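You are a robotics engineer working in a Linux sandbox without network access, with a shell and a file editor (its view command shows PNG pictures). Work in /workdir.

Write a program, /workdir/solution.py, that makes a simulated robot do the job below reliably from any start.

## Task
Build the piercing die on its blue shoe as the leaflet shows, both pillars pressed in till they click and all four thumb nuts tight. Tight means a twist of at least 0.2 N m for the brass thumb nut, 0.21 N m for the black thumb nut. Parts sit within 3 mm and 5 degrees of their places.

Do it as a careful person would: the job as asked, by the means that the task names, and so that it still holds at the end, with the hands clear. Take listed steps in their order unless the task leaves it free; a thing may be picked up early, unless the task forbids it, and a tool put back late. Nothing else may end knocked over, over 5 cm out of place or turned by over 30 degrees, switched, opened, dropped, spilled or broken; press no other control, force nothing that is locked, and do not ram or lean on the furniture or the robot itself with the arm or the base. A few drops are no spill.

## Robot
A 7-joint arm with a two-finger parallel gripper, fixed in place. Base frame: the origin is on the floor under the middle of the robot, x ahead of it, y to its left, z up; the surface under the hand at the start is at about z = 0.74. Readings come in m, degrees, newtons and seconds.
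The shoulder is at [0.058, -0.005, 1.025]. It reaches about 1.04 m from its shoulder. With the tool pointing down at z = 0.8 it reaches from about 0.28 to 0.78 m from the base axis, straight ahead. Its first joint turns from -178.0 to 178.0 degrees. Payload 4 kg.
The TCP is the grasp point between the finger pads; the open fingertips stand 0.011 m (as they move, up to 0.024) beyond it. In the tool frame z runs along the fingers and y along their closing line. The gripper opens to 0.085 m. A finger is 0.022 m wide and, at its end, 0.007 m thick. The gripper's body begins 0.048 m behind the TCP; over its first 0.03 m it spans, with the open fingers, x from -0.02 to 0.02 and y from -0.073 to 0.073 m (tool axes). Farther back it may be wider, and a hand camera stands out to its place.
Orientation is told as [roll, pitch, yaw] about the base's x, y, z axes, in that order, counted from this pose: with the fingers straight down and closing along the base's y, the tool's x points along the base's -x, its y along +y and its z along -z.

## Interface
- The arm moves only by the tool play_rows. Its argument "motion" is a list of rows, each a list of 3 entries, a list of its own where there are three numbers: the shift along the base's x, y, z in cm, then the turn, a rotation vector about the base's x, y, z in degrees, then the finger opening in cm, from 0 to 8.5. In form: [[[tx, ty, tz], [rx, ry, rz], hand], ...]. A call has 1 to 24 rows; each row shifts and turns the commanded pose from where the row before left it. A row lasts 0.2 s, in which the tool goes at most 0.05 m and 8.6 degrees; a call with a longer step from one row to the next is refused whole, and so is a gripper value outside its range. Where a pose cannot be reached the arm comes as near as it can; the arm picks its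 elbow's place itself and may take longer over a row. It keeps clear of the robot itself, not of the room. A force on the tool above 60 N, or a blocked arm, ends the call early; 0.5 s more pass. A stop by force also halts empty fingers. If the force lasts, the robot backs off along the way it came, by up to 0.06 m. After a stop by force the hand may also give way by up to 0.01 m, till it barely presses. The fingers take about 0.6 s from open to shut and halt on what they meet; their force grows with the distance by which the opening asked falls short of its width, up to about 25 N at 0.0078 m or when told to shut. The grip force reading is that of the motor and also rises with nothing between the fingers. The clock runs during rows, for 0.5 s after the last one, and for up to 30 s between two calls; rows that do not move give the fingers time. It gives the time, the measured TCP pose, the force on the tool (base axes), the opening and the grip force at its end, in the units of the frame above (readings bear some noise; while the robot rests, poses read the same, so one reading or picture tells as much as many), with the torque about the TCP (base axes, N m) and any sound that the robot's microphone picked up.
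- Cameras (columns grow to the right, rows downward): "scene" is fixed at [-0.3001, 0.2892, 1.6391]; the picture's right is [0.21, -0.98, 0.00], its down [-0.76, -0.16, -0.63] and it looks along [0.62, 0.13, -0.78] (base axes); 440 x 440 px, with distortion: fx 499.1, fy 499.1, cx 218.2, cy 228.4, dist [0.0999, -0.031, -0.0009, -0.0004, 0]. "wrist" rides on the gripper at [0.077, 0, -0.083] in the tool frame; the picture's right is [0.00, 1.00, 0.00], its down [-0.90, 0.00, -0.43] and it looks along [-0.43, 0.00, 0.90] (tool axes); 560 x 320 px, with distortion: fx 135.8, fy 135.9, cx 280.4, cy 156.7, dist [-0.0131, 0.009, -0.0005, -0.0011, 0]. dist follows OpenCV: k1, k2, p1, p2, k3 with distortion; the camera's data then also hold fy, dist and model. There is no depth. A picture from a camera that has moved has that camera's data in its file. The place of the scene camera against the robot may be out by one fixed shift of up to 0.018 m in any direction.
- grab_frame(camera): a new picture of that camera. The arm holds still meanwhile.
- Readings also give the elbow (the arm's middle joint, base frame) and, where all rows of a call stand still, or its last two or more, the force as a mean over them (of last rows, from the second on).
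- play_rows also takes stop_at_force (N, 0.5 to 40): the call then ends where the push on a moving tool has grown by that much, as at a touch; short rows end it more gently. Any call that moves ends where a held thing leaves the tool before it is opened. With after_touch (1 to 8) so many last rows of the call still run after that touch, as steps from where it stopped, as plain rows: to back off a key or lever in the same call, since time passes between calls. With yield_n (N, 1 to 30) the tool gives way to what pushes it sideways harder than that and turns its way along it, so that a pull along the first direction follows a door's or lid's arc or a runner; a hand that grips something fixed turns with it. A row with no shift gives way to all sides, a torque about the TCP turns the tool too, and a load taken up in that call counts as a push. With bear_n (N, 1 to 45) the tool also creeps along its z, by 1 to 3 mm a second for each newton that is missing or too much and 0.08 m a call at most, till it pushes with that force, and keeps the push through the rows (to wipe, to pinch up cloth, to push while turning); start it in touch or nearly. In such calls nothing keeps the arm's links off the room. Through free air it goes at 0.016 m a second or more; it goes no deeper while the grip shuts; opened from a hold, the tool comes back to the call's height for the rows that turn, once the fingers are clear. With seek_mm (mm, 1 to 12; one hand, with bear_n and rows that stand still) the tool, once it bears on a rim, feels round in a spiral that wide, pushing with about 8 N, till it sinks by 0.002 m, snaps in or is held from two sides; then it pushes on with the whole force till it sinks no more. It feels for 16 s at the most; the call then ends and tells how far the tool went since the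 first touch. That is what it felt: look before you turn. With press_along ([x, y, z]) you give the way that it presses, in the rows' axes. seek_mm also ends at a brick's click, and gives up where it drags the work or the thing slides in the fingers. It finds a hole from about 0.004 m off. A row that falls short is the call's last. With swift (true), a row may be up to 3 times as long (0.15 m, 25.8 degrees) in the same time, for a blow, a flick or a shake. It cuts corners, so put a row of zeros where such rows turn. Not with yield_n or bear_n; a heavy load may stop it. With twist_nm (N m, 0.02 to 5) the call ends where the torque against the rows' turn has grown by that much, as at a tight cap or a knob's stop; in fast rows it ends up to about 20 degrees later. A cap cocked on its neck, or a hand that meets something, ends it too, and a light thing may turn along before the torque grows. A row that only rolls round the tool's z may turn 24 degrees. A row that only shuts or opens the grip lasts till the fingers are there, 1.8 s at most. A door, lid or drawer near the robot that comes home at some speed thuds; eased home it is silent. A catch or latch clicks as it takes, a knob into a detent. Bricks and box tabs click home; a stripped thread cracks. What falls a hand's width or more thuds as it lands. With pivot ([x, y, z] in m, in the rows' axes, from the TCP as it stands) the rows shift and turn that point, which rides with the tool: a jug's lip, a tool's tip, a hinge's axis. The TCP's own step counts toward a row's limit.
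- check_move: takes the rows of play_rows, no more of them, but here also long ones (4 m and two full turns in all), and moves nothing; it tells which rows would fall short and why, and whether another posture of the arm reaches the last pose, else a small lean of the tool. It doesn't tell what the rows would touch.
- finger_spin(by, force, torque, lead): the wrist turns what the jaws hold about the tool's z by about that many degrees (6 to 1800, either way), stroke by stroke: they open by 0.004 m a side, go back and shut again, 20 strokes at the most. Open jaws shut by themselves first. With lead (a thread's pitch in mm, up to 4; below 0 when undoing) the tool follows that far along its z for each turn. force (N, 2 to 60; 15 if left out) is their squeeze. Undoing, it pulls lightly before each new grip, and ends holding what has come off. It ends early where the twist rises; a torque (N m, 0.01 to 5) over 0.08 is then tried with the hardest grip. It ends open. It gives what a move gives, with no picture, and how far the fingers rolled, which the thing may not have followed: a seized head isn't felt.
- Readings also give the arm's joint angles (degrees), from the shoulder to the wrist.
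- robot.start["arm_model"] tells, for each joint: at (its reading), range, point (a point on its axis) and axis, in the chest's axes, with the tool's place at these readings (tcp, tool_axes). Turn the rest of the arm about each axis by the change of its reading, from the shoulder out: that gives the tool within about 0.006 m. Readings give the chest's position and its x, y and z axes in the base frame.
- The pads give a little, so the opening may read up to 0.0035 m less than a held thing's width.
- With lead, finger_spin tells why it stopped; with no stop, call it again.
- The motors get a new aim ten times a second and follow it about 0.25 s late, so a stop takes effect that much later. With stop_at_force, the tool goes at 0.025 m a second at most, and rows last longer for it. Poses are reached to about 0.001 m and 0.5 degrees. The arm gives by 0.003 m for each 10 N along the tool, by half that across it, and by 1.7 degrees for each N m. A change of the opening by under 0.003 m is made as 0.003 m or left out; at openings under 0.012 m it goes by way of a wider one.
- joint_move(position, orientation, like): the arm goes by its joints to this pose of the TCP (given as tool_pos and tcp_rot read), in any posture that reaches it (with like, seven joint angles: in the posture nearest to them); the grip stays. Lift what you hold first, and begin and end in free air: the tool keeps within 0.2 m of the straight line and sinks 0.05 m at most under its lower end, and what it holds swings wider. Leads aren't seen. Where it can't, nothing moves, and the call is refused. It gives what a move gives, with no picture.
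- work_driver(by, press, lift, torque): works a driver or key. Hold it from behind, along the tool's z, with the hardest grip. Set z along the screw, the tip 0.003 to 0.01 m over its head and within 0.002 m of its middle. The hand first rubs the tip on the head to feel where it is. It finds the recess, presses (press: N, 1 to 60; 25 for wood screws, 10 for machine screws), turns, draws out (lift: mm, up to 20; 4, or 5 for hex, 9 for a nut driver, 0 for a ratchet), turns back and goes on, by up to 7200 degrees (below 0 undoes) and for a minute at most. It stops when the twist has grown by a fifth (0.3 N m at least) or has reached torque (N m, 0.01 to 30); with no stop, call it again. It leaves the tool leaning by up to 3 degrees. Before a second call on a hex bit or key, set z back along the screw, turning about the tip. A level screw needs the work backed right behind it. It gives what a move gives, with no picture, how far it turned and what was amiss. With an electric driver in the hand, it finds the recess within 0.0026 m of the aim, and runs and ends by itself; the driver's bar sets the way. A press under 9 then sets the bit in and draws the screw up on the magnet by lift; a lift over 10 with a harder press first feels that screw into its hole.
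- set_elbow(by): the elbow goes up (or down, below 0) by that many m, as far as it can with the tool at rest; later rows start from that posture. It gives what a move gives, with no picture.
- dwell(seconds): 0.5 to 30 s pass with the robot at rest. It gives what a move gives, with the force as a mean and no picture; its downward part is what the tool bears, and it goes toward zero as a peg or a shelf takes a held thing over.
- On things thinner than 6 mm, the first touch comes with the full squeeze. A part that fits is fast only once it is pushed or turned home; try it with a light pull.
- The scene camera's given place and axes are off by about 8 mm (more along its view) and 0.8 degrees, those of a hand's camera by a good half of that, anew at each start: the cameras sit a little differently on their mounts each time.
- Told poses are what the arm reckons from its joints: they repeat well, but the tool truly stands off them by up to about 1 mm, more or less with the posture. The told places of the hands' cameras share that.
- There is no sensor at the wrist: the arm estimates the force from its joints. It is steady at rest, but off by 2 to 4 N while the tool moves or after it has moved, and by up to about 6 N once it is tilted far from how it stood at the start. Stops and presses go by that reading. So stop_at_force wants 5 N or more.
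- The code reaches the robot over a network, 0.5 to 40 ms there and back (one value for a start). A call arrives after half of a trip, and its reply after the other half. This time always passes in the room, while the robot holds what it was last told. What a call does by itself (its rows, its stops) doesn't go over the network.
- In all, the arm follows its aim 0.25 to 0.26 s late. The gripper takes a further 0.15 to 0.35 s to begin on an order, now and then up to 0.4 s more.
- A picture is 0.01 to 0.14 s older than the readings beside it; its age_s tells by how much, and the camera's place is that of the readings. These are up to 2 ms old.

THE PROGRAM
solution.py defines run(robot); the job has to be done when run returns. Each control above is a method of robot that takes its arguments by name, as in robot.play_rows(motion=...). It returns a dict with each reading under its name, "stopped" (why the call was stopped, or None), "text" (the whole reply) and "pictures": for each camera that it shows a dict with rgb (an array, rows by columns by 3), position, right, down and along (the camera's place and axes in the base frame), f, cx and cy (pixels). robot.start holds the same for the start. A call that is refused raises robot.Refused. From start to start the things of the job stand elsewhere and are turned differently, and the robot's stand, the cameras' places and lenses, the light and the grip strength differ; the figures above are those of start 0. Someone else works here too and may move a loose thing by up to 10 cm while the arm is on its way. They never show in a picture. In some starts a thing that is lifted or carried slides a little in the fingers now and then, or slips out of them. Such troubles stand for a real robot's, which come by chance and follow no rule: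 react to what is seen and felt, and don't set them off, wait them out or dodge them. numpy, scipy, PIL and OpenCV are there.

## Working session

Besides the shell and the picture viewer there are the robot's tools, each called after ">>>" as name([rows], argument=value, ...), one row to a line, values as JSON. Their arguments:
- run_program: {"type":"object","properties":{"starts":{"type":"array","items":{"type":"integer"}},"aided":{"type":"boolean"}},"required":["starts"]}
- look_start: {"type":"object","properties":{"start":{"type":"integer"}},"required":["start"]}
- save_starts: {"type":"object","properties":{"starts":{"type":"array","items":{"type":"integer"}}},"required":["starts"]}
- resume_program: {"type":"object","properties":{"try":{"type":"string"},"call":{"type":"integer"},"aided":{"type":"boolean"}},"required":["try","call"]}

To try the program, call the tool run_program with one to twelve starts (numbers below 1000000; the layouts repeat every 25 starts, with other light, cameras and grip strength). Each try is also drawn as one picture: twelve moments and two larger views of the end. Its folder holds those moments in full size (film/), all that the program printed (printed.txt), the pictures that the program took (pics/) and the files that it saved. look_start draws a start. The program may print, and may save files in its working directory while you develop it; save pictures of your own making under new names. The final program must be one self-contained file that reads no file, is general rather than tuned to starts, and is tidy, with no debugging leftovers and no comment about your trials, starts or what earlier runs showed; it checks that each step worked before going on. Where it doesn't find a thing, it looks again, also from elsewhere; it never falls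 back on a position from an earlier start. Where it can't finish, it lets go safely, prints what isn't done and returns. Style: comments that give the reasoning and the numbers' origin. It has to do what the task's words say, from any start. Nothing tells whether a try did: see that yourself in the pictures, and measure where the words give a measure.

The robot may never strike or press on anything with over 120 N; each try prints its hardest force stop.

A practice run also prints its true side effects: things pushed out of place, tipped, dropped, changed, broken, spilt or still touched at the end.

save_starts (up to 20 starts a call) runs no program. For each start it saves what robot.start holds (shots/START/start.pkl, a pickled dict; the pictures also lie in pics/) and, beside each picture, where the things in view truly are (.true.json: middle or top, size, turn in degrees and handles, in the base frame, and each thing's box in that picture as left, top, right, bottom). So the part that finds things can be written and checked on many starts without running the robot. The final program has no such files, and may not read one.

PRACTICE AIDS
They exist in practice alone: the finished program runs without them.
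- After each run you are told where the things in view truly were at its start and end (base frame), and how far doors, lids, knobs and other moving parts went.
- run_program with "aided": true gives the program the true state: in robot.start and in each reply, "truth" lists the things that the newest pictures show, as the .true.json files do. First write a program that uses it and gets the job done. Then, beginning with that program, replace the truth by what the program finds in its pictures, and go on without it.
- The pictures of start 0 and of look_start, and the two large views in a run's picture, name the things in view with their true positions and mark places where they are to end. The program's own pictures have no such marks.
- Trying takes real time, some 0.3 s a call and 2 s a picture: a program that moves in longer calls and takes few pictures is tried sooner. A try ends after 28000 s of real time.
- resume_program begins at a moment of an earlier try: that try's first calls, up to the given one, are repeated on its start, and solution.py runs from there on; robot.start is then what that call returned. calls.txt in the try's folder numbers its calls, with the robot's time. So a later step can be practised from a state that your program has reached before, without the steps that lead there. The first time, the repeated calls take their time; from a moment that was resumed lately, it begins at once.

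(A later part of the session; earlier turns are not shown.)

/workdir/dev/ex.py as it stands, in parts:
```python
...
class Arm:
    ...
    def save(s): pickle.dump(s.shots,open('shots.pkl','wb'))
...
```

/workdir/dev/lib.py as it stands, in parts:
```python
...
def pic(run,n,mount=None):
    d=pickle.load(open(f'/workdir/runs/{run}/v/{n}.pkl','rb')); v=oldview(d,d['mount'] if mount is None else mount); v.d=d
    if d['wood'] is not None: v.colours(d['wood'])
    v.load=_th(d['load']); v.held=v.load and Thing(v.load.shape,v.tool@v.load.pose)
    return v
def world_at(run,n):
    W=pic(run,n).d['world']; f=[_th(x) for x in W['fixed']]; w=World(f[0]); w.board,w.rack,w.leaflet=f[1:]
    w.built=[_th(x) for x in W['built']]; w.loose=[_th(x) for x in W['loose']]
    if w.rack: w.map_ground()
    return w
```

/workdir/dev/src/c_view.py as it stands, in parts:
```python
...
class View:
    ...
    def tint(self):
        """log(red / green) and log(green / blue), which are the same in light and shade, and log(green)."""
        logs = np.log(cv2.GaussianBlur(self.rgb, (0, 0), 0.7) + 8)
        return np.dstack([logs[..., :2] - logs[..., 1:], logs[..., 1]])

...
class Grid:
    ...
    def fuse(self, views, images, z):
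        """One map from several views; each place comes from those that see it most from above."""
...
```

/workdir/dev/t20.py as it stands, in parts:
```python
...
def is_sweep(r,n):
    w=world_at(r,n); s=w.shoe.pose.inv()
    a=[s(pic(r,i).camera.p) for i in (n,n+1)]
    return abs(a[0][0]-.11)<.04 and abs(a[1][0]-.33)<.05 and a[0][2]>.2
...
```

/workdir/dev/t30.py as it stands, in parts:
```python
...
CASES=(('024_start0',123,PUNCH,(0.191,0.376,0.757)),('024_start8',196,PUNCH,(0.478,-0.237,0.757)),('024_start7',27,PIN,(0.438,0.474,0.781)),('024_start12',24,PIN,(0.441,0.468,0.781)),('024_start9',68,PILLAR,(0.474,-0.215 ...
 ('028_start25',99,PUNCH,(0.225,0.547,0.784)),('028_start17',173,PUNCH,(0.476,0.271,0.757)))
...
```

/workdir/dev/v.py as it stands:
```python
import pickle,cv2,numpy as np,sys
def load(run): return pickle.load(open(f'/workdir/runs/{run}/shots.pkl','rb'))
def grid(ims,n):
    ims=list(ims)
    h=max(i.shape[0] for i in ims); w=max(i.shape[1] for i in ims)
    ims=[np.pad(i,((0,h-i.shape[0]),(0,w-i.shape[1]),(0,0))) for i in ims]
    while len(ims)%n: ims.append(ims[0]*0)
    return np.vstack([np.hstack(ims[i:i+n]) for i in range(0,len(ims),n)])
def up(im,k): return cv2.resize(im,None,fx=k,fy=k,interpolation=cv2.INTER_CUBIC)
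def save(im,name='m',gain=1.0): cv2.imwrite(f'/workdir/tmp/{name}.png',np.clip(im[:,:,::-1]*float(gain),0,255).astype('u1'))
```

```bash
cd /workdir/dev/src; cat j_job.py
```

```text
# ---------------------------------------------------------------------------------------------
# Building
# ---------------------------------------------------------------------------------------------

HOSTS = {BUTTON: BLOCK, PUNCH: HOLDER, SHANK: HOLDER, BLACK_NUT: HOLDER}  # the others sit on the shoe
THREAD_PITCH = 1.25 * MM  # M8
TRIES = 10
# Where a round part is set down in turn till it finds its hole, along the pads and across them.
# The chamfers catch it from about 1 mm off, and shutting has centred it across the pads.
PECKS = np.array([(0, 0), (1.3, 0), (-1.3, 0), (0.6, 1.1), (-0.6, -1.1), (0.6, -1.1), (-0.6, 1.1), (2.6, 0), (-2.6, 0),
                  (2, 1.1), (-2, -1.1), (2, -1.1), (-2, 1.1), (3.9, 0), (-3.9, 0), (5.2, 0), (-5.2, 0)]) * MM


class Builder(Scout):
    def __init__(self, robot):
        super().__init__(robot)
        self.origin = None  # where the fingers took the load
        self.shunned = []  # grasps that have failed on the present part
        self.at_seat = False  # whether the present part may have been left at its seat

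    def build(self):
        self.learn_the_workplace()
        for part, places, height, entry in STEPS:
            for place in places:
                self.install(Seat(part, place, height, entry))

    def install(self, seat):
        """Gets one part into its seat. After any mishap it looks at the seat and the board anew."""
        world, part, reason = self.world, seat.part, "it could not be taken in a way that fits"
        self.shunned, self.at_seat, self.arm.clicked, stale = [], False, False, False
        for _ in range(TRIES):
            try:
                if not (self.at_seat and self.recover_at(seat)):
                    if stale or not any(thing.shape is part for thing in world.loose):
                        stale = False
                        self.look_for(part)
                    if not self.fetch_and_fit(seat):
                        continue
                world.built.append(Thing(part, world.shoe.pose @ seat.local))
                world.map_ground()
                return
            except Lost:
                raise
            except (Trouble, self.robot.Refused) as trouble:
                if DEBUG: print('TROUBLE', trouble)
                reason, stale = trouble, True
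                self.let_go()
        raise Trouble(f"{part.name}: {reason}")

    def fetch_and_fit(self, seat):
        """Fits the handiest of the loose parts and returns True, or else moves one to where it
        can be taken better and returns False."""
        world = self.world
        things = [thing for thing in world.loose if thing.shape is seat.part]
        plans = [(plan, thing) for thing in things
                 for plan in [plan_carry(thing, world, at_seat(seat, world), seat.entry + 0.015, self.shunned)] if plan]
        if not plans:
            self.move_aside(things)
            return False
        (pick, put), thing = min(plans, key=lambda entry: sum(stop.cost for stop in entry[0]))
        if DEBUG: print('plan', seat.part.name, round(pick.cost, 1), round(put.cost, 1), 'lean', round(angle_between(pick.tool.axis, -UP)), round(angle_between(put.tool.axis, -UP)), 'wrist', round(wrist_angle(pick.tool)), round(wrist_angle(put.tool)))
        self.take(thing, pick)
        self.lift()
        self.at_seat = True
        self.go(put.tool.raised(seat.entry + 0.012 - self.early(seat, put)))
        if seat.part in TIGHT:
            self.screw_on(seat)
        else:
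            self.insert(seat, put)
        if abs(self.settle(seat, self.find_at(seat, [self.look()])[0])) > 2 * MM:
            raise Trouble("it is not home")
        return True

    def early(self, seat, put):
        """How far over its seat the plan lets go of the part."""
        return (put.tool @ put.hold.inv()).p[2] - self.world.shoe.pose(seat.local.p)[2]

    def move_aside(self, things):
        world = self.world
        for thing in things:
            plan = plan_carry(thing, world, set_aside(thing, world), 0.04, self.shunned)
            slide = plan is None and not thing.shape.round
            plan = plan_drag(thing, world) if slide else plan
            if plan:
                break
        else:
            raise Trouble("the fingers have no room to take it")
        pick, put = plan
        if DEBUG: print('aside', thing.shape.name, round(pick.cost, 1), round(put.cost, 1), 'lean', round(angle_between(pick.tool.axis, -UP)), round(angle_between(put.tool.axis, -UP)), 'wrist', round(wrist_angle(pick.tool)), round(wrist_angle(put.tool)), 'tilt', round((put.tool @ put.hold.inv()).tilt))
        self.take(thing, pick)
        if slide:
            self.arm.move(self.arm.aim.shifted(put.tool.p - pick.tool.p), 4 * MM)
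        else:
            self.lift()
            self.go(put.tool.raised(0.03))
            self.arm.feel(put.tool.p[2] + 6 * MM, 8, 5 * MM)
            self.arm.feel(put.tool.p[2] - 0.5 * MM)
        moved = Thing(thing.shape, self.arm.pose @ self.load.pose)
        self.release(put.opening)
        self.study(moved)

    def take(self, thing, pick):
        """Looks at the thing once more from just over it, as it may have been moved, and grips it."""
        arm, world, part = self.arm, self.world, thing.shape
        self.go(pick.tool.raised(HOVER), pick.opening)
        pose = seen_again(thing, world, self.look())
        world.loose.remove(thing)
        if pose is None:
            raise Trouble("it is no longer where it was")
        tool = pose @ thing.pose.inv() @ pick.tool
        if DEBUG: print('take', ((pose.p - thing.pose.p) * 1000).round(1), 'joints', np.round(arm.joints))
        arm.move(tool.at_height(arm.aim.p[2]))
        self.shunned.append(tool)
        arm.feel(tool.p[2], 8, 4 * MM)
        if arm.pose.p[2] > tool.p[2] + 2.5 * MM:
            raise Trouble("the fingers met something on the way down")
        arm.grip(0.0)
        if DEBUG: print('grip', arm.width, ((arm.pose.p - tool.p) * 1000).round(1))
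        # The pads give, so the opening reads up to 3.5 mm less than the part's width.
        if not -4 * MM < arm.width - part.width < 2 * MM:
            raise Trouble("the fingers did not close on it squarely")
        # Shutting centres and squares the part; along the pads it stays where it lay.
        off = arm.pose.inv() @ tool
        pitch = np.degrees(Rotation.from_matrix(off.R).as_rotvec()[1])
        self.load = Thing(part, Pose(off.p * [1, 0, 1], turn([0, 1, 0], pitch)) @ pick.hold.inv())
        self.origin = arm.aim
        tipped = thing.pose.tilt > 1
        self.gauge(self.look(), slack_of((1, 0.3, 0.5 if tipped else 0), (0, 2 if tipped else 0.3, 0)))

    def gauge(self, view, slack, carried=False):
        """Corrects the load's place in the fingers from a view. One view tells little about how far
        away the load is, so that is only changed if it has been carried and has clearly slid down."""
        tool, load = self.arm.pose, self.load
        pads = tool @ Pose(UP * (fingertip(load.shape.width) - load.shape.depth / 2))
        held = Thing(load.shape, tool @ load.pose)
        if carried:
            tries = [Thing(load.shape, pads @ Pose(R=turn([0, 1, 0], pitch)) @ pads.inv() @ held.pose) for pitch in (-4, 0, 4)]
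            slides = (np.arange(-1, 2)[:, None, None] * tool.R[:, 0] - np.arange(2, 14)[:, None] * UP).reshape(-1, 3) * MM
            slid, score = search(tries, [view], slides)
            before = search([held], [view], box_corners(np.arange(-1, 2), [0], np.arange(-1, 3)) @ tool.R.T * MM)[1]
            if DEBUG: print('slide', round(score, 2), round(before, 2), ((slid.middle - held.middle) @ tool.R * 1000).round(1), round(slid.pose.angle_to(held.pose)), 'SLID' * bool(score > before + 0.08))
            if score > before + 0.08:
                held, slack = slid, np.maximum(slack, slack_of((0.5, 0, 1), (0, 1, 0)))
        pose, share = refine(held, [view], slack, self.world.near(pads.p), (2, 1.5), pads)
        if DEBUG: print('gauge', ((pose(load.shape.middle) - tool(load.middle)) @ tool.R * 1000).round(1), round(pose.angle_to(tool @ load.pose), 1), round(share, 2))
        load.pose = tool.inv() @ pose

    def lift(self):
        """Straight up, which also draws a part out of its hole. The heaviest part weighs 8 N."""
        if self.arm.feel(self.arm.aim.p[2] + 0.04, 20, 5 * MM):
            raise Trouble("it does not come up" if self.holding() else "it slipped out of the fingers")

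    def holding(self):
        return self.load is not None and self.arm.opening == 0 and self.arm.width > self.load.shape.width - 5 * MM

    def release(self, opening, rise=0.04):
        self.arm.grip(opening)
        self.load = None
        self.arm.play(line(self.arm.aim, self.arm.aim.raised(0.012), 6 * MM))
        self.arm.move(drawn_in(self.arm.aim.raised(rise - 0.012)))

    def let_go(self):
        """Puts a held part back where it came from, unless it is stuck, and takes the hand away."""
        arm = self.arm
        arm.grip(arm.opening)
        if self.holding() and not arm.feel(arm.aim.p[2] + 0.03, 20, 5 * MM):
            with contextlib.suppress(Trouble, self.robot.Refused):
                self.go(self.origin.raised(0.04))
            if arm.feel(self.origin.p[2]) and self.holding() and not self.load.shape.stands:
                arm.seek(3, 8)
        arm.grip(max(arm.width + 7 * MM, arm.opening))
        self.load = None
        self.rest()

    def seat_in(self, seat, views, load=()):
        """The seat's pose as the views have it, from the edges of what it lies on."""
        world = self.world
        host = next((thing for thing in world.built if thing.shape is HOSTS.get(seat.part)), world.shoe)
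        seen, share = refine(host, views, slack_of((1.5, 1.5, 0.5), (0, 0, 0.5)), [world.shoe, *world.built, *load])
        if DEBUG: print('aim', (((seen @ host.pose.inv() @ world.shoe.pose @ seat.local).p - world.shoe.pose(seat.local.p)) @ world.shoe.pose.R * 1000).round(1), round(wrap(seen.yaw - host.pose.yaw), 2), round(share, 2), [round(t.pose.tilt, 1) for t in load])
        return seen @ host.pose.inv() @ world.shoe.pose @ seat.local

    def aim_at(self, seat):
        """The tool pose that puts the load on its seat. One view shows both, so the errors of the
        camera and of the arm's posture cancel."""
        part, view = seat.part, self.look()
        if not self.holding():
            raise Trouble("it slipped out of the fingers")
        self.gauge(view, slack_of((0.5, 0.3, 0), (0, 0.7, 0)), carried=True)
        held = Thing(part, self.arm.pose @ self.load.pose)
        target = self.seat_in(seat, [view], [held])
        if part.round:
            target.R = swing(held.pose.axis, UP) @ held.pose.R
        elif abs(wrap(target.yaw - held.pose.yaw)) > 90:
            target = target @ level((0, 0, 0), 180)
        return target @ self.load.pose.inv()

    def enter(self, seat, tool):
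        """Starts the load in its hole or on its studs; tool is the pose that would seat it. A plate
        feels round for them. That would swing a round part between the pads, so this is lifted
        and set down again instead. True if it has gone in."""
        arm, mouth = self.arm, tool.p[2] + seat.entry
        axes = turn(UP, tool_yaw(tool))[:, :2]
        for peck in PECKS if seat.part.round else PECKS[:1]:
            arm.move(tool.at_height(arm.aim.p[2]).shifted(axes @ peck))
            arm.feel(mouth - 4.5 * MM)
            above = arm.pose.p[2] - mouth
            if DEBUG: print('peck', (peck * 1000).round(1), round(above * 1000, 1))
            if not self.holding():
                raise Trouble("it slipped out of the fingers")
            if above > 2.5 * MM:
                # It touches early, so it hangs that much lower than was thought.
                self.load.pose = self.load.pose.shifted(-above * tool.R[2])
                return False
            for reach in () if seat.part.round else (2, 4):
                if arm.pose.p[2] > mouth - 3 * MM:
                    arm.seek(reach, 11)
                    if DEBUG: print('seek', round((arm.pose.p[2] - tool.p[2]) * 1000, 1), ((arm.pose.p - tool.p) * 1000).round(1)[:2], arm.stopped)
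            if arm.pose.p[2] < mouth - 3 * MM:
                return True
            arm.play(line(arm.aim, arm.aim.at_height(mouth + 3 * MM), 5 * MM))
        return False

    def insert(self, seat, put):
        """Lowers the load into its seat. A round part that is well in is let go wherever it stops,
        as it may have slid in the fingers, and goes home more easily by itself."""
        arm, part, early = self.arm, seat.part, self.early(seat, put)
        for _ in range(4):
            tool = self.aim_at(seat)
            # A part that is let go early stops there; the others go down till they bear.
            end, near = tool.p[2] + (early if early > MM else -3 * MM), tool.p[2] + early + 3.5 * MM
            arm.clicked = False
            if self.enter(seat, tool):
                arm.feel(end, 7, 3 * MM)
                if DEBUG: print('down', round((arm.pose.p[2] - tool.p[2]) * 1000, 1), ((arm.pose.p - tool.p) * 1000).round(1)[:2], np.round(arm.reply['wrist_force']))
                if arm.pose.p[2] > near and part is not PILLAR:
                    arm.seek(2, 11)
                    arm.feel(end, 10)
                    if DEBUG: print('seek', round((arm.pose.p[2] - tool.p[2]) * 1000, 1), ((arm.pose.p - tool.p) * 1000).round(1)[:2], arm.stopped)
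                if part.round or arm.pose.p[2] <= near:
                    break
            if arm.feel(max(arm.pose.p[2] + 8 * MM, tool.p[2] + seat.entry + 0.012), 20, 5 * MM):
                raise Trouble("it has jammed")
        else:
            raise Trouble("it does not go in")
        if part is PILLAR and not arm.clicked:
            arm.press(28)  # such a fit takes up to 24 N
            if DEBUG: print('press', round((arm.pose.p[2] - tool.p[2]) * 1000, 1), arm.clicked, np.round(arm.reply['wrist_force']))
        self.release(put.opening)

    def find_at(self, seat, views):
        """The part as it is at its seat, where it may stand high or, if a plate, cocked on its
        studs, and the score."""
        world, part = self.world, seat.part
        known = world.shoe.pose @ seat.local
        home = self.seat_in(seat, views, [Thing(part, known)])
        # Each step of the pitch moves a plate's ends by 2 mm.
        pitches = [0] if part.round else np.arange(-4, 5) * np.degrees(2 * MM / part.high[0])
        # The search starts 1 mm up, so that the block does not hide a flush button's rim.
        tries = [Thing(part, home @ Pose(UP * MM, turn([0, 1, 0], pitch))) for pitch in pitches]
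        shifts = box_corners(*[np.arange(-1, 2) * 0.5 * MM] * 2, np.arange(-2, seat.entry / MM + 2) * MM)
        found, score = search(tries, views, shifts, world.built + [world.shoe])
        if DEBUG: print('seated', round(score, 2), ((found.pose.p - home.p) * 1000).round(1), round(found.pose.tilt, 1))
        return Thing(part, known @ home.inv() @ found.pose), score

    def recover_at(self, seat):
        """After a mishap: True if the part is at its seat and could be got home. If it is there
        but will not go home, it counts as loose again."""
        world, part = self.world, seat.part
        with world.minding(Thing(part, world.shoe.pose @ seat.local.raised(min(seat.entry, 0.02)))):
            tools = views_round(Thing(part, world.shoe.pose @ seat.local), world)
            views = [view for tool in tools for view in self.look_from([tool])]
        if not views:
            return False
        self.follow_shoe(views)
        home = world.shoe.pose @ seat.local
        found, score = self.find_at(seat, views)
        if score < 0.3 or part is BUTTON and top_shows(found, views) < 0.4:
            return False
        world.loose = [thing for thing in world.loose if not overlap(thing, found)]
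        if part in TIGHT and score > 0.45:
            left = max(found.pose.p[2] - home.p[2], 0)
            tool = tool_pose(home.p + UP * (left + part.foot + fingertip(part.width)), heading(home.p - SHOULDER) + 180)
            self.go(tool.raised(0.04), part.width + 0.012)
            self.arm.feel(tool.p[2])
            self.run_down(part, home.p, left)
            found, _ = self.find_at(seat, [self.look()])
        height = self.settle(seat, found)
        if height > 2 * MM:
            found.pose = found.pose.raised(height - self.heights(seat, found).max())
            world.loose.append(found)
            if part.stands:
                self.move_aside([found])
        return abs(height) <= 2 * MM and (part not in TIGHT or score > 0.45)

    def heights(self, seat, found):
        """How far each of the part's touch points is over its place, as found."""
        spots = touch_points(seat.part)
        return (found.pose(spots) - (self.world.shoe.pose @ seat.local)(spots))[:, 2]

    def settle(self, seat, found):
        """Feels with the fingertips how high the part stands over its seat (far below 0 if it is
        not there), and presses it home if it has gone in at all. A cocked plate comes free when
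        its high end is pressed. Returns the height that is left."""
        arm, part, home = self.arm, seat.part, self.world.shoe.pose @ seat.local
        highs = np.maximum(self.heights(seat, found), 0)
        if part is SPRING:
            return max(highs[0] - 2 * MM, 0)  # by eye, which is good to 2 mm; the pillar is in the fingers' way
        for force in (25, 40):
            for i in np.argsort(-highs):
                top = home(touch_points(part)[i])
                with self.world.minding(Thing(part, home.raised(max(highs[i], 0)))):
                    highs[i] = self.touch(top + UP * max(highs[i], 0), range(0, 360, 15)) - top[2]
                if DEBUG: print('touched', round(highs[i] * 1000, 1))
                if (-2 * MM if part is PILLAR and not arm.clicked else 1.2 * MM) < highs[i] < seat.entry - 4 * MM:
                    arm.press(force)
                    highs[i] = arm.pose.p[2] - fingertip(0) - top[2]
                    if DEBUG: print('pressed', round(highs[i] * 1000, 1), arm.clicked)
            if highs.max() < 1.5 * MM and (part is not PILLAR or arm.clicked):
                break
        return highs.max()

    def screw_on(self, seat):
        """Starts the nut on its stud, and runs it down."""
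        arm = self.arm
        for wobble in np.array([0.6, 1.3, 2.0]) * MM:
            tool = self.aim_at(seat)
            axis = tool(self.load.pose.p)
            arm.move(tool.raised(seat.entry + 5 * MM), 0.01)
            arm.feel(tool.p[2] + 2 * MM, 5, MM)
            if DEBUG: print('nut down', round((arm.pose.p[2] - tool.p[2]) * 1000, 1), ((arm.pose.p - tool.p) * 1000).round(1)[:2], np.round(arm.reply['wrist_force']), self.load.pose.p.round(4))
            # The first stroke is about the nut's own axis, which circles a little to find the stud's tip.
            stroke = wrist_angle(arm.aim) + WRIST_RANGE
            circling = [(stroke * t, wobble * np.sin(np.pi * t) * bearing(1080 * t)) for t in np.arange(1, 37) / 36]
            arm.play([level(axis + aside - UP * THREAD_PITCH * angle / 360, -angle) @ Pose(-axis) @ arm.aim
                      for angle, aside in circling])
            arm.feel(tool.p[2] + 2 * MM, 5, MM)
            if DEBUG: print('first stroke', round((arm.pose.p[2] - tool.p[2]) * 1000, 1), np.round(arm.reply['wrist_force']))
            # A nut that is on does not let itself be pushed aside. (A pull would lift the holder.)
            start, before = arm.aim, arm.pose.p
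            arm.play(line(start, start @ Pose((0, 4 * MM, 0)), 2 * MM))
            caught = np.linalg.norm(arm.pose.p - before) < 1.8 * MM
            if DEBUG: print('nudge', ((arm.pose.p - before) * 1000).round(1), caught, np.round(arm.reply['wrist_force']))
            if not self.holding():
                raise Trouble("it slipped out of the fingers")
            if caught and start.p[2] - tool.p[2] < seat.entry + 2 * MM:
                arm.move(start)
                self.load = None
                return self.run_down(seat.part, axis, start.p[2] - tool.p[2])
            if arm.feel(tool.p[2] + seat.entry + 0.012, 15):
                break
            arm.roll(-stroke)
        raise Trouble("its thread does not catch")

    def run_down(self, part, axis, left):
        """Turns the nut, which has about `left` to go, down its stud in strokes till it is tight.
        The twist reading wanders by 0.1 N m, so it asks for more than the task does, and only
        believes it when three strokes in a row, each from a new grip, are stopped by it."""
        arm, opening, stops = self.arm, part.width + 6 * MM, 0
        for _ in range(24):
            arm.grip(opening)
            if wrist_angle(arm.aim) < -80:
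                arm.roll(wrist_angle(arm.aim) - WRIST_RANGE)
            # The tool is on the stud's axis, with the fingertips at the foot of the nut's rim.
            centre = axis + UP * (part.foot + fingertip(part.width) + max(left, 0))
            arm.play([Pose(centre, swing(arm.aim.axis, -UP) @ arm.aim.R)] * 2)
            arm.grip(0.0)
            if arm.width < part.width - 5 * MM:
                raise Trouble("it is not on its stud")
            before = wrist_angle(arm.aim)
            free = arm.roll(before + WRIST_RANGE, 8 if stops else 13, THREAD_PITCH, twist_nm=TIGHT[part] + 0.07)
            turned = before - wrist_angle(arm.aim)
            left -= THREAD_PITCH * turned / 360
            stops = 0 if free else stops + 1 if turned < 45 else 1
            if DEBUG: print('stroke', round(left * 1000, 1), round(before), round(turned), stops, arm.reply['torque'][2], np.round(arm.reply['wrist_force']), np.round(arm.joints), arm.width, arm.reply['grip_force'])
            if stops == 3:
                # A last pinch takes it to where the pads slip, at about 0.4 N m.
                arm.roll(15, 5)
                if DEBUG: print('pinch', arm.reply['torque'][2])
                return self.release(opening)
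        raise Trouble("it does not get tight")


def run(robot):
    builder = Builder(robot)
    try:
        builder.build()
        print("The die is built.")
    except (Trouble, robot.Refused) as trouble:
        built = builder.world.built if builder.world else []
        parts = [part.name for part, places, _, _ in STEPS for _ in places][len(built):]
        print(f"Stopped: {trouble}. Not fitted: {', '.join(parts)}.")
    builder.let_go()
```

```bash
cd /workdir/dev; cat lib.py; echo ------; cat t29.py; echo ------; cat t30.py; echo ------; cat build.py; echo -----; cat epilogue.py; cat ed.py; cat tri.sh
```

```text
import glob,pickle,time,json,sys,os
sys.path.insert(0,'/workdir/dev')
for _f in sorted(glob.glob('/workdir/dev/src/[a-r]_*.py')): exec(compile(open(_f).read(),_f,'exec'))
from v import grid,up,save,load
def oldview(s,mount=np.zeros(9)):
    r=s['read']; T=Pose(r['tool_pos'],Rotation.from_euler('xyz',r['tcp_rot'],degrees=True).as_matrix()@TOOL_DOWN)
    return View(s,T,r['width'],mount)
def draw(view,things,k=3,others=(),crop=None,mask=True,gain=1.3):
    im=np.clip(up(view.rgb,k)*gain,0,255).astype('u1').copy()
    if mask:
        for c in cv2.findContours(cv2.resize(view.free,None,fx=k,fy=k,interpolation=cv2.INTER_NEAREST),cv2.RETR_LIST,cv2.CHAIN_APPROX_SIMPLE)[0]: cv2.polylines(im,[c],True,(255,0,255),1)
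    for t in things:
        P,T,vis=t.shape.outline(t.pose.inv()(view.camera.p)[None]); W=t.pose(P[0,vis[0]])
        for o in others:
            if o is not t: W=W[~o.hides(view.camera.p,W+unit(view.camera.p-W)*MM)]
        for u in view.project(W):
            if abs(u).max()<2000: cv2.circle(im,tuple(np.round(((u+.5)*k-.5)*16).astype(int)),14,(0,255,0),-1,cv2.LINE_AA,4)
    if crop is not None:
        c=np.round((view.project(crop[0])+.5)*k).astype(int); h=crop[1]*k
        im=np.pad(im,((h,h),(h,h),(0,0))); c=np.clip(c,0,[im.shape[1]-2*h,im.shape[0]-2*h]); im=im[c[1]:c[1]+2*h,c[0]:c[0]+2*h]
    return im
def truth(s):
    out=[]
    for k in (s%25,s%25+25):
        for c in('scene','wrist'):
            f=f'/workdir/shots/{k}/pics/000_{c}.true.json'
            if os.path.exists(f):
                for t in json.load(open(f))['things']:
                    if not any(t['name']==o['name'] and np.linalg.norm(np.subtract(t['centre'],o['centre']))<0.006 for o in out): out.append(t)
    return out
def true_shoe(s):
    pin=[t for t in truth(s) if t['name']=='stop pin'][0]
    return (level(pin['centre'],pin['yaw'])@Pose([0.2,-0.08,0])).at_height(0.774)

def survey_of(run):
    S=load(run); c=pickle.load(open(f'/workdir/runs/{run}/cal2.pkl','rb'))
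    return [oldview(s,c['mount']) for s in S],Thing(SHOE,Pose(c['p'],c['R'])),S
RUNS=['014_start0']+[f'015_start{i}' for i in (1,2,3,4,30,6,7)]+['014_start8']+[f'015_start{i}' for i in (9,10,11,12)]
def start_of(r): return int(r.split('start')[1])
DEBUG=False
SH={s.name:s for s in [SHOE,BOARD,RACK,LEAFLET]+[x[0] for x in STEPS]}
def _th(d): return d and Thing(SH[d[0]],Pose(d[1],d[2]))
def pic(run,n,mount=None):
    d=pickle.load(open(f'/workdir/runs/{run}/v/{n}.pkl','rb')); v=oldview(d,d['mount'] if mount is None else mount); v.d=d
    if d['wood'] is not None: v.colours(d['wood'])
    v.load=_th(d['load']); v.held=v.load and Thing(v.load.shape,v.tool@v.load.pose)
    return v
def world_at(run,n):
    W=pic(run,n).d['world']; f=[_th(x) for x in W['fixed']]; w=World(f[0]); w.board,w.rack,w.leaflet=f[1:]
    w.built=[_th(x) for x in W['built']]; w.loose=[_th(x) for x in W['loose']]
    if w.rack: w.map_ground()
    return w
------
"""finder on the first sweep of full runs"""
from lib import *
import lib,re
ALL=[p for p,pl,_,_ in STEPS for _ in pl]
def first_sweep(r):
    d=pickle.load(open(f'/workdir/runs/{r}/w/0.pkl','rb')); W=d['world']; f=[lib._th(x) for x in W['fixed']]
    w=World(f[0]); w.board,w.rack,w.leaflet=f[1:]; w.map_ground()
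    first=[i for i in range(20) if pic(r,i).d['wood'] is not None][0]
    return w,[pic(r,i,d['mount']).colours(d['wood']) for i in range(first,first+8)]
if __name__=='__main__':
  for r in sys.argv[1:]:
    r=r.rstrip('/').split('/')[-1]
    t=time.time(); w,V=first_sweep(r); I=w.shoe.pose.inv(); doubt=find_parts(ALL,w,V)
    T=truth(start_of(r)); out=[]; miss=list(ALL)
    for th in w.loose:
        miss.remove(th.shape); c=[t for t in T if t['name']==th.shape.name]; d=min([np.linalg.norm(t['centre']-th.middle) for t in c]+[1])
        if d>0.0035 and (th.shape not in (BLACK_NUT,BRASS_NUT) or d<0.03) or th.pose.tilt>1: out.append(f"BAD {th.shape.name}{(I(th.middle)*1000).round()} d{d*1000:.0f} t{th.pose.tilt:.0f}")
    for x in list(doubt):
        if x.shape in miss: miss.remove(x.shape); doubt.remove(x); out.append(f'{x.shape.name[:9]}{(I(x.middle)*1000).round().astype(int)[:2]}')
    if miss or doubt or 'BAD' in str(out) or os.environ.get('V'): print(r,'%.0fs'%(time.time()-t),*out,'MISS',[m.name for m in miss],'DOUBT',*[f'{t.shape.name}{(I(t.middle)*1000).round().astype(int)[:2]}t{t.pose.tilt:.0f}' for t in doubt],flush=True)
------
"""finder on lost parts"""
from lib import *
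from t20 import is_sweep
CASES=(('024_start0',123,PUNCH,(0.191,0.376,0.757)),('024_start8',196,PUNCH,(0.478,-0.237,0.757)),('024_start7',27,PIN,(0.438,0.474,0.781)),('024_start12',24,PIN,(0.441,0.468,0.781)),('024_start9',68,PILLAR,(0.474,-0.215,0.784)),('024_start2',92,PUNCH,(0.605,0.505,0.745)),('024_start3',106,PUNCH,(0.665,-0.148,0.745)),('024_start5',122,PILLAR,(0.477,-0.203,0.784)),
 ('028_start25',99,PUNCH,(0.225,0.547,0.784)),('028_start17',173,PUNCH,(0.476,0.271,0.757)))
if __name__=='__main__':
  ims=[]
  for r,n0,part,p in CASES:
    n=next(n for n in range(n0,n0+30) if is_sweep(r,n)); w=world_at(r,n); vs=[pic(r,i) for i in range(n,n+8)]; w.margin=0.2
    w.loose=[t for t in w.loose if t.shape is not part or t.pose.tilt<1]; t0=time.time(); area=searched(w,vs)
    f=sorted(on_the_ground(part,1,True,w,vs,area,[]),key=lambda e:-e[1])
    print(r,n,part.name,round(time.time()-t0,1),[(round(float(s),2),round(t.pose.tilt),round(np.linalg.norm(t.middle-p)*1000)) for t,s in f],flush=True)
    I=patches(part,vs,w.standing()); m=[w.grid.fuse(vs,I,w.board.pose.p[2]+z) for z in(.003,.031)]
    ims.append((np.dstack([m[0],m[1],.4*~area])*255).astype('u1')[::-1][20:-80,:])
  save(cv2.resize(grid(ims,2),None,fx=.8,fy=.8,interpolation=cv2.INTER_AREA))
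------
"""python3 build.py [dev [N [RUN K]]] : writes /workdir/solution.py; dev keeps the DEBUG lines and logs; N = stop after N parts; RUN K = for resume_program at the start of part K of RUN"""
import glob,sys,re,pickle
src='\n\n'.join(open(f).read().rstrip('\n')+'\n' for f in sorted(glob.glob('/workdir/dev/src/[a-r]_*.py')))
if len(sys.argv)>1:
    res=f'/workdir/runs/{sys.argv[3]}/w/{sys.argv[4]}.pkl' if len(sys.argv)>3 else None
    if res: print('call',pickle.load(open(res,'rb'))['call'])
    src+='\n\nSTOP_AFTER=%s\nRESUME=%r\n'%(sys.argv[2] if len(sys.argv)>2 else 99,res)+open('/workdir/dev/epilogue.py').read()
else:
    src=''.join(l for l in src.splitlines(True) if 'if DEBUG' not in l)
    assert 'DEBUG' not in src
open('/workdir/solution.py','w').write(src)
compile(src,'solution.py','exec'); print(len(src.splitlines()),'lines')
-----
import builtins,pickle,time,traceback,os
DEBUG=True
_T0=time.time(); _B=[]; _F=[]
def print(*a,**k):
    if not _F: _F.append(open('log.txt','w'))
    builtins.print(round(_B[0].arm.reply['time']) if _B else 0,f'[{_N[0]}|{_P[0]}]',*[str(x).replace('np.float64','') for x in a],file=_F[0],flush=True)
_N=[0];_P=[0]
class Counting:
    def __init__(s,r): s.r=r; s.start=r.start; s.Refused=r.Refused
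    def __getattr__(s,k):
        f=getattr(s.r,k)
        def g(**kw):
            _N[0]+=1; out=f(**kw)
            if out.get('heard') or (out.get('stopped') and ('left the tool' in out['stopped'] or not any(x in kw for x in('stop_at_force','twist_nm','seek_mm')))): print('   <',k,out.get('heard'),out.get('stopped'))
            return out
        return g
def _dump(t): return t and (t.shape.name,t.pose.p,t.pose.R)
def _wd(w): return w and dict(fixed=[_dump(t) for t in(w.shoe,w.board,w.rack,w.leaflet)],built=[_dump(t) for t in w.built],loose=[_dump(t) for t in w.loose])
def _look(self):
    picture=self.robot.grab_frame(camera='wrist')['pictures']['wrist']
    d=dict(picture); d['read']={k:v for k,v in self.arm.reply.items() if k not in('pictures','truth')}; d['mount']=self.mount; d['wood']=self.wood; d['load']=_dump(self.load)
    d['world']=_wd(self.world)
    os.makedirs('v',exist_ok=True); pickle.dump(d,open(f'v/{_P[0]}.pkl','wb')); _P[0]+=1
    view=View(picture,self.arm.pose,self.arm.width,self.mount)
    return view if self.wood is None else view.colours(self.wood)
Scout.look=_look
class _Done(Exception): pass
_install=Builder.install
_K=[0]
def _inst(self,seat):
    _K[0]+=1
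    if _K[0]<=len(self.world.built): return
    if len(self.world.built)>=STOP_AFTER: raise _Done
    os.makedirs('w',exist_ok=True); pickle.dump(dict(world=_wd(self.world),mount=self.mount,wood=self.wood,call=_N[0]),open(f'w/{len(self.world.built)}.pkl','wb'))
    print('==',len(self.world.built),seat.part.name,(seat.local.p*1000).round()[0]); _install(self,seat)
Builder.install=_inst
_init=Builder.__init__
def _i(self,robot): _init(self,robot); _B.append(self)
Builder.__init__=_i
if RESUME:
    def _learn(self):
        d=pickle.load(open(RESUME,'rb')); W=d['world']; _N[0]=d.get('call',0)
        SH={s.name:s for s in [SHOE,BOARD,RACK,LEAFLET]+[x[0] for x in STEPS]}
        th=lambda d: Thing(SH[d[0]],Pose(d[1],d[2]))
        f=[th(x) for x in W['fixed']]; w=self.world=World(f[0]); w.board,w.rack,w.leaflet=f[1:]
        w.built=[th(x) for x in W['built']]; w.loose=[th(x) for x in W['loose']]; w.map_ground()
        self.mount,self.wood=d['mount'],d['wood']; self.arm.opening=min(self.arm.width,FULL_OPEN)
    Builder.learn_the_workplace=_learn
_run=run
def run(robot):
    try: _run(Counting(robot))
    except _Done: print('stop')
    except Exception: print(traceback.format_exc()); builtins.print(traceback.format_exc()[-600:])
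    print('END'); builtins.print(len(_B[0].world.built) if _B[0].world else None,'built')
_play=Arm.play
def _pl(self,poses,**o):
    j0=np.round(self.joints); ok=_play(self,poses,**o)
    if not ok and self.stopped==OUT_OF_REACH:
        f=lambda p:(p.p.round(3).tolist(),round(tool_yaw(p)),round(angle_between(p.axis,-UP)),round(wrist_angle(p)),round(strain(p),1))
        print('   SHORT',len(poses),'from',j0,'to',np.round(self.joints),'want',f(poses[-1]),'got',f(self.pose),self.reply['text'].split('out of reach')[1].split('\n')[0])
        pickle.dump([(p.p,p.R) for p in poses],open(f'short{_N[0]}.pkl','wb'))
    return ok
Arm.play=_pl
def sub(path, old, new, count=1):
    path='/workdir/dev/src/'+path.replace('.py','')+'.py'
    s=open(path).read(); assert s.count(old)>=1, (path, old); open(path,'w').write(s.replace(old,new) if count==0 else s.replace(old,new,count))
def between(path, a, b, new):
    path='/workdir/dev/src/'+path.replace('.py','')+'.py'
    s=open(path).read(); i=s.index(a); j=s.index(b,i) if b else len(s); open(path,'w').write(s[:i]+new+s[j:])
#!/bin/bash
# triage: ./tri.sh RUN
for d in /workdir/runs/$1_start*; do echo "=== $(basename $d) $(grep -c '==' $d/log.txt) parts, $(tail -1 $d/log.txt | cut -d' ' -f1) s"; grep -E "TROUBLE|Stopped|SHORT|SLID|go again|aside|Error|==|thud" $d/log.txt | sed 's/stopped in row/row/; s/; the commanded.*//; s/Not fitted.*//' | cut -c1-${2:-130} | awk '/==/{h=$0;next}{if(h){print h;h=""};print}' | head -${3:-14}; done
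```

```bash
cd /workdir/dev; sed -n 1,12p t20.py; time python3 t30.py
```

```text
"""find dropped parts offline: t20.py  (cases: run, first pic of sweep, part)"""
from lib import *
import re
def setup(r,n):
    L=open(f'/workdir/runs/{r}/log.txt').read()
    k=int(re.search(r'\[\d+\|(\d+)\] == 0',L)[1]); w0=world_at(r,k); mount=pic(r,k).d['mount']; wood=pic(r,k).d['wood']
    first=[i for i in range(20) if pic(r,i).d['wood'] is not None][0]
    sv=[pic(r,i,mount).colours(wood) for i in range(first,first+8)]
    w=world_at(r,n); w.clutter=cv2.dilate(stray_edges(w0,sv),np.ones((5,5),np.uint8))
    return w,[pic(r,i) for i in range(n,n+8)]
def is_sweep(r,n):
    w=world_at(r,n); s=w.shoe.pose.inv()
024_start0 125 piercing punch 6.7 [(0.53, 80, 3), (0.32, 70, 519), (0.27, 50, 431), (0.27, 50, 625), (0.27, 120, 588), (0.24, 90, 257), (0.24, 50, 108), (0.22, 0, 706)]
024_start8 210 piercing punch 6.1 [(0.37, 50, 385), (0.36, 60, 286), (0.32, 60, 261), (0.27, 100, 318), (0.26, 80, 285), (0.25, 90, 319), (0.23, 100, 232), (0.2, 130, 394)]
024_start7 29 stop pin 3.6 [(0.45, 105, 376), (0.38, 90, 388), (0.37, 30, 351), (0.34, 75, 540), (0.28, 135, 396), (0.27, 15, 296), (0.25, 15, 504), (0.23, 15, 310)]
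024_start12 26 stop pin 3.5 [(0.38, 135, 348), (0.33, 75, 548), (0.32, 60, 468), (0.31, 15, 403), (0.26, 60, 394), (0.25, 30, 503), (0.24, 15, 422), (0.23, 30, 312)]
024_start9 70 guide pillar 9.2 [(0.37, 90, 5), (0.33, 50, 468), (0.27, 110, 347), (0.24, 80, 230), (0.24, 80, 487), (0.24, 80, 245), (0.21, 50, 463), (0.2, 0, 481)]
024_start2 92 piercing punch 6.4 [(0.56, 90, 1), (0.35, 50, 302), (0.35, 100, 439), (0.33, 50, 308), (0.32, 60, 588), (0.31, 60, 566), (0.29, 50, 550), (0.28, 80, 498)]
024_start3 106 piercing punch 6.1 [(0.38, 130, 418), (0.32, 60, 521), (0.31, 120, 505), (0.28, 80, 286), (0.27, 90, 309), (0.27, 50, 443), (0.27, 50, 565), (0.23, 120, 410)]
024_start5 124 guide pillar 7.5 [(0.32, 110, 408), (0.31, 110, 408), (0.3, 0, 454), (0.3, 0, 454), (0.26, 80, 516), (0.25, 110, 399), (0.24, 110, 481), (0.23, 50, 380)]
028_start25 99 piercing punch 6.2 [(0.38, 130, 722), (0.33, 50, 654), (0.28, 80, 601), (0.27, 50, 243), (0.27, 50, 543), (0.27, 100, 625), (0.23, 120, 720), (0.22, 50, 399)]
028_start17 173 piercing punch 7.1 [(0.47, 90, 2), (0.35, 60, 443), (0.34, 110, 541), (0.33, 60, 419), (0.32, 60, 397), (0.31, 60, 496), (0.28, 50, 267), (0.27, 60, 394)]
real	1m8.178s
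user	1m8.002s
sys	0m0.704s
```

View /workdir/tmp/m.png

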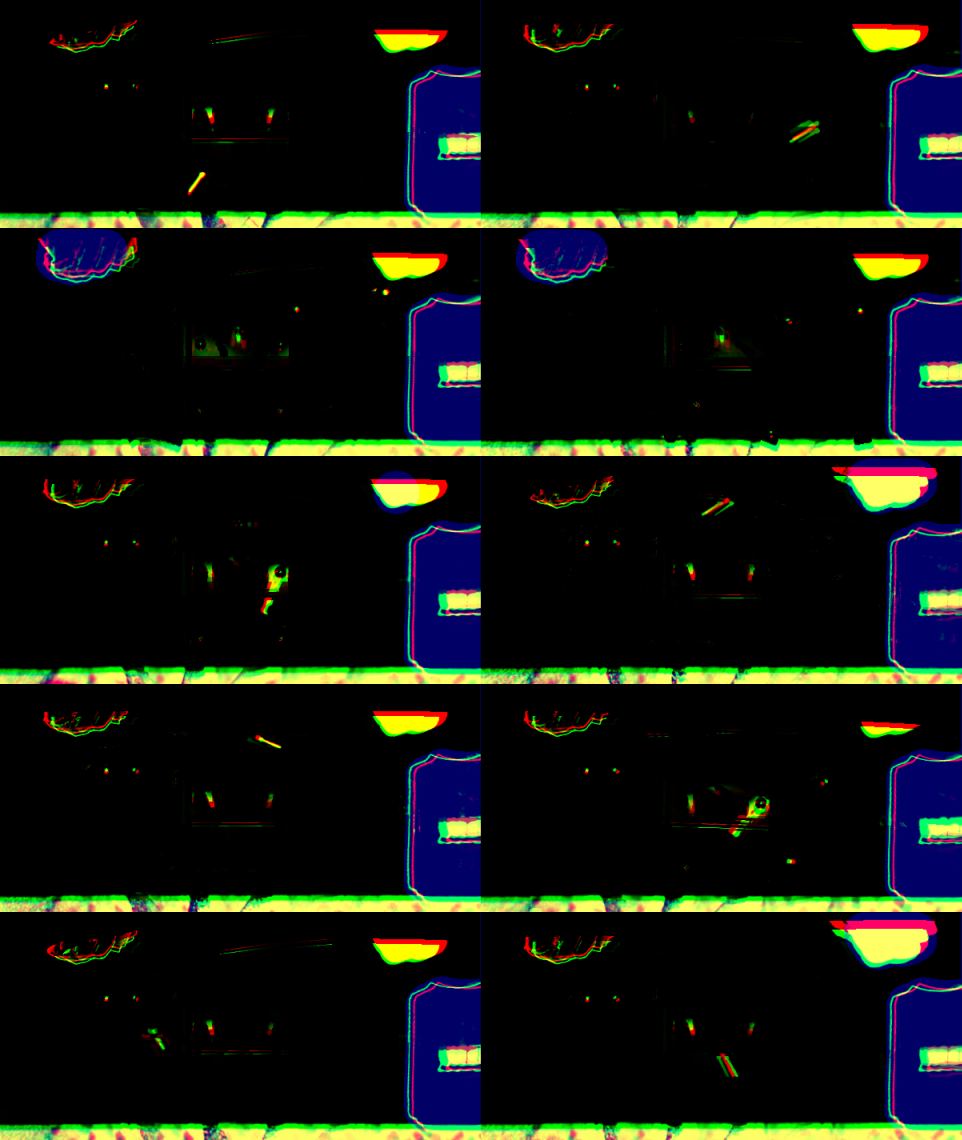

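```bash
cd /workdir/dev; cat > t31.py <<'E'
from lib import *
from t20 import is_sweep
from t30 import CASES
ims=[]
for r,n0,part,p in [CASES[i] for i in (0,2,8)]:
    n=next(n for n in range(n0,n0+30) if is_sweep(r,n)); w=world_at(r,n); vs=[pic(r,i) for i in range(n,n+8)]
    z=w.board.pose.p[2]-.012
    rgb=np.dstack([w.grid.fuse(vs,[np.ascontiguousarray(v.rgb[...,c]) for v in vs],z) for c in range(3)])
    t=[w.grid.fuse(vs,[np.ascontiguousarray(v.tint[...,c]-v.d['wood'][c]) for v in vs],z) for c in range(2)]
    ims+=[np.clip(rgb*1.2,0,255).astype('u1')[::-1][:-60],np.clip(128+np.dstack([t[0]*400,t[1]*300,0*t[0]]),0,255).astype('u1')[::-1][:-60]]
save(grid(ims,2))
E
python3 t31.py
```

```text
(no output)
```

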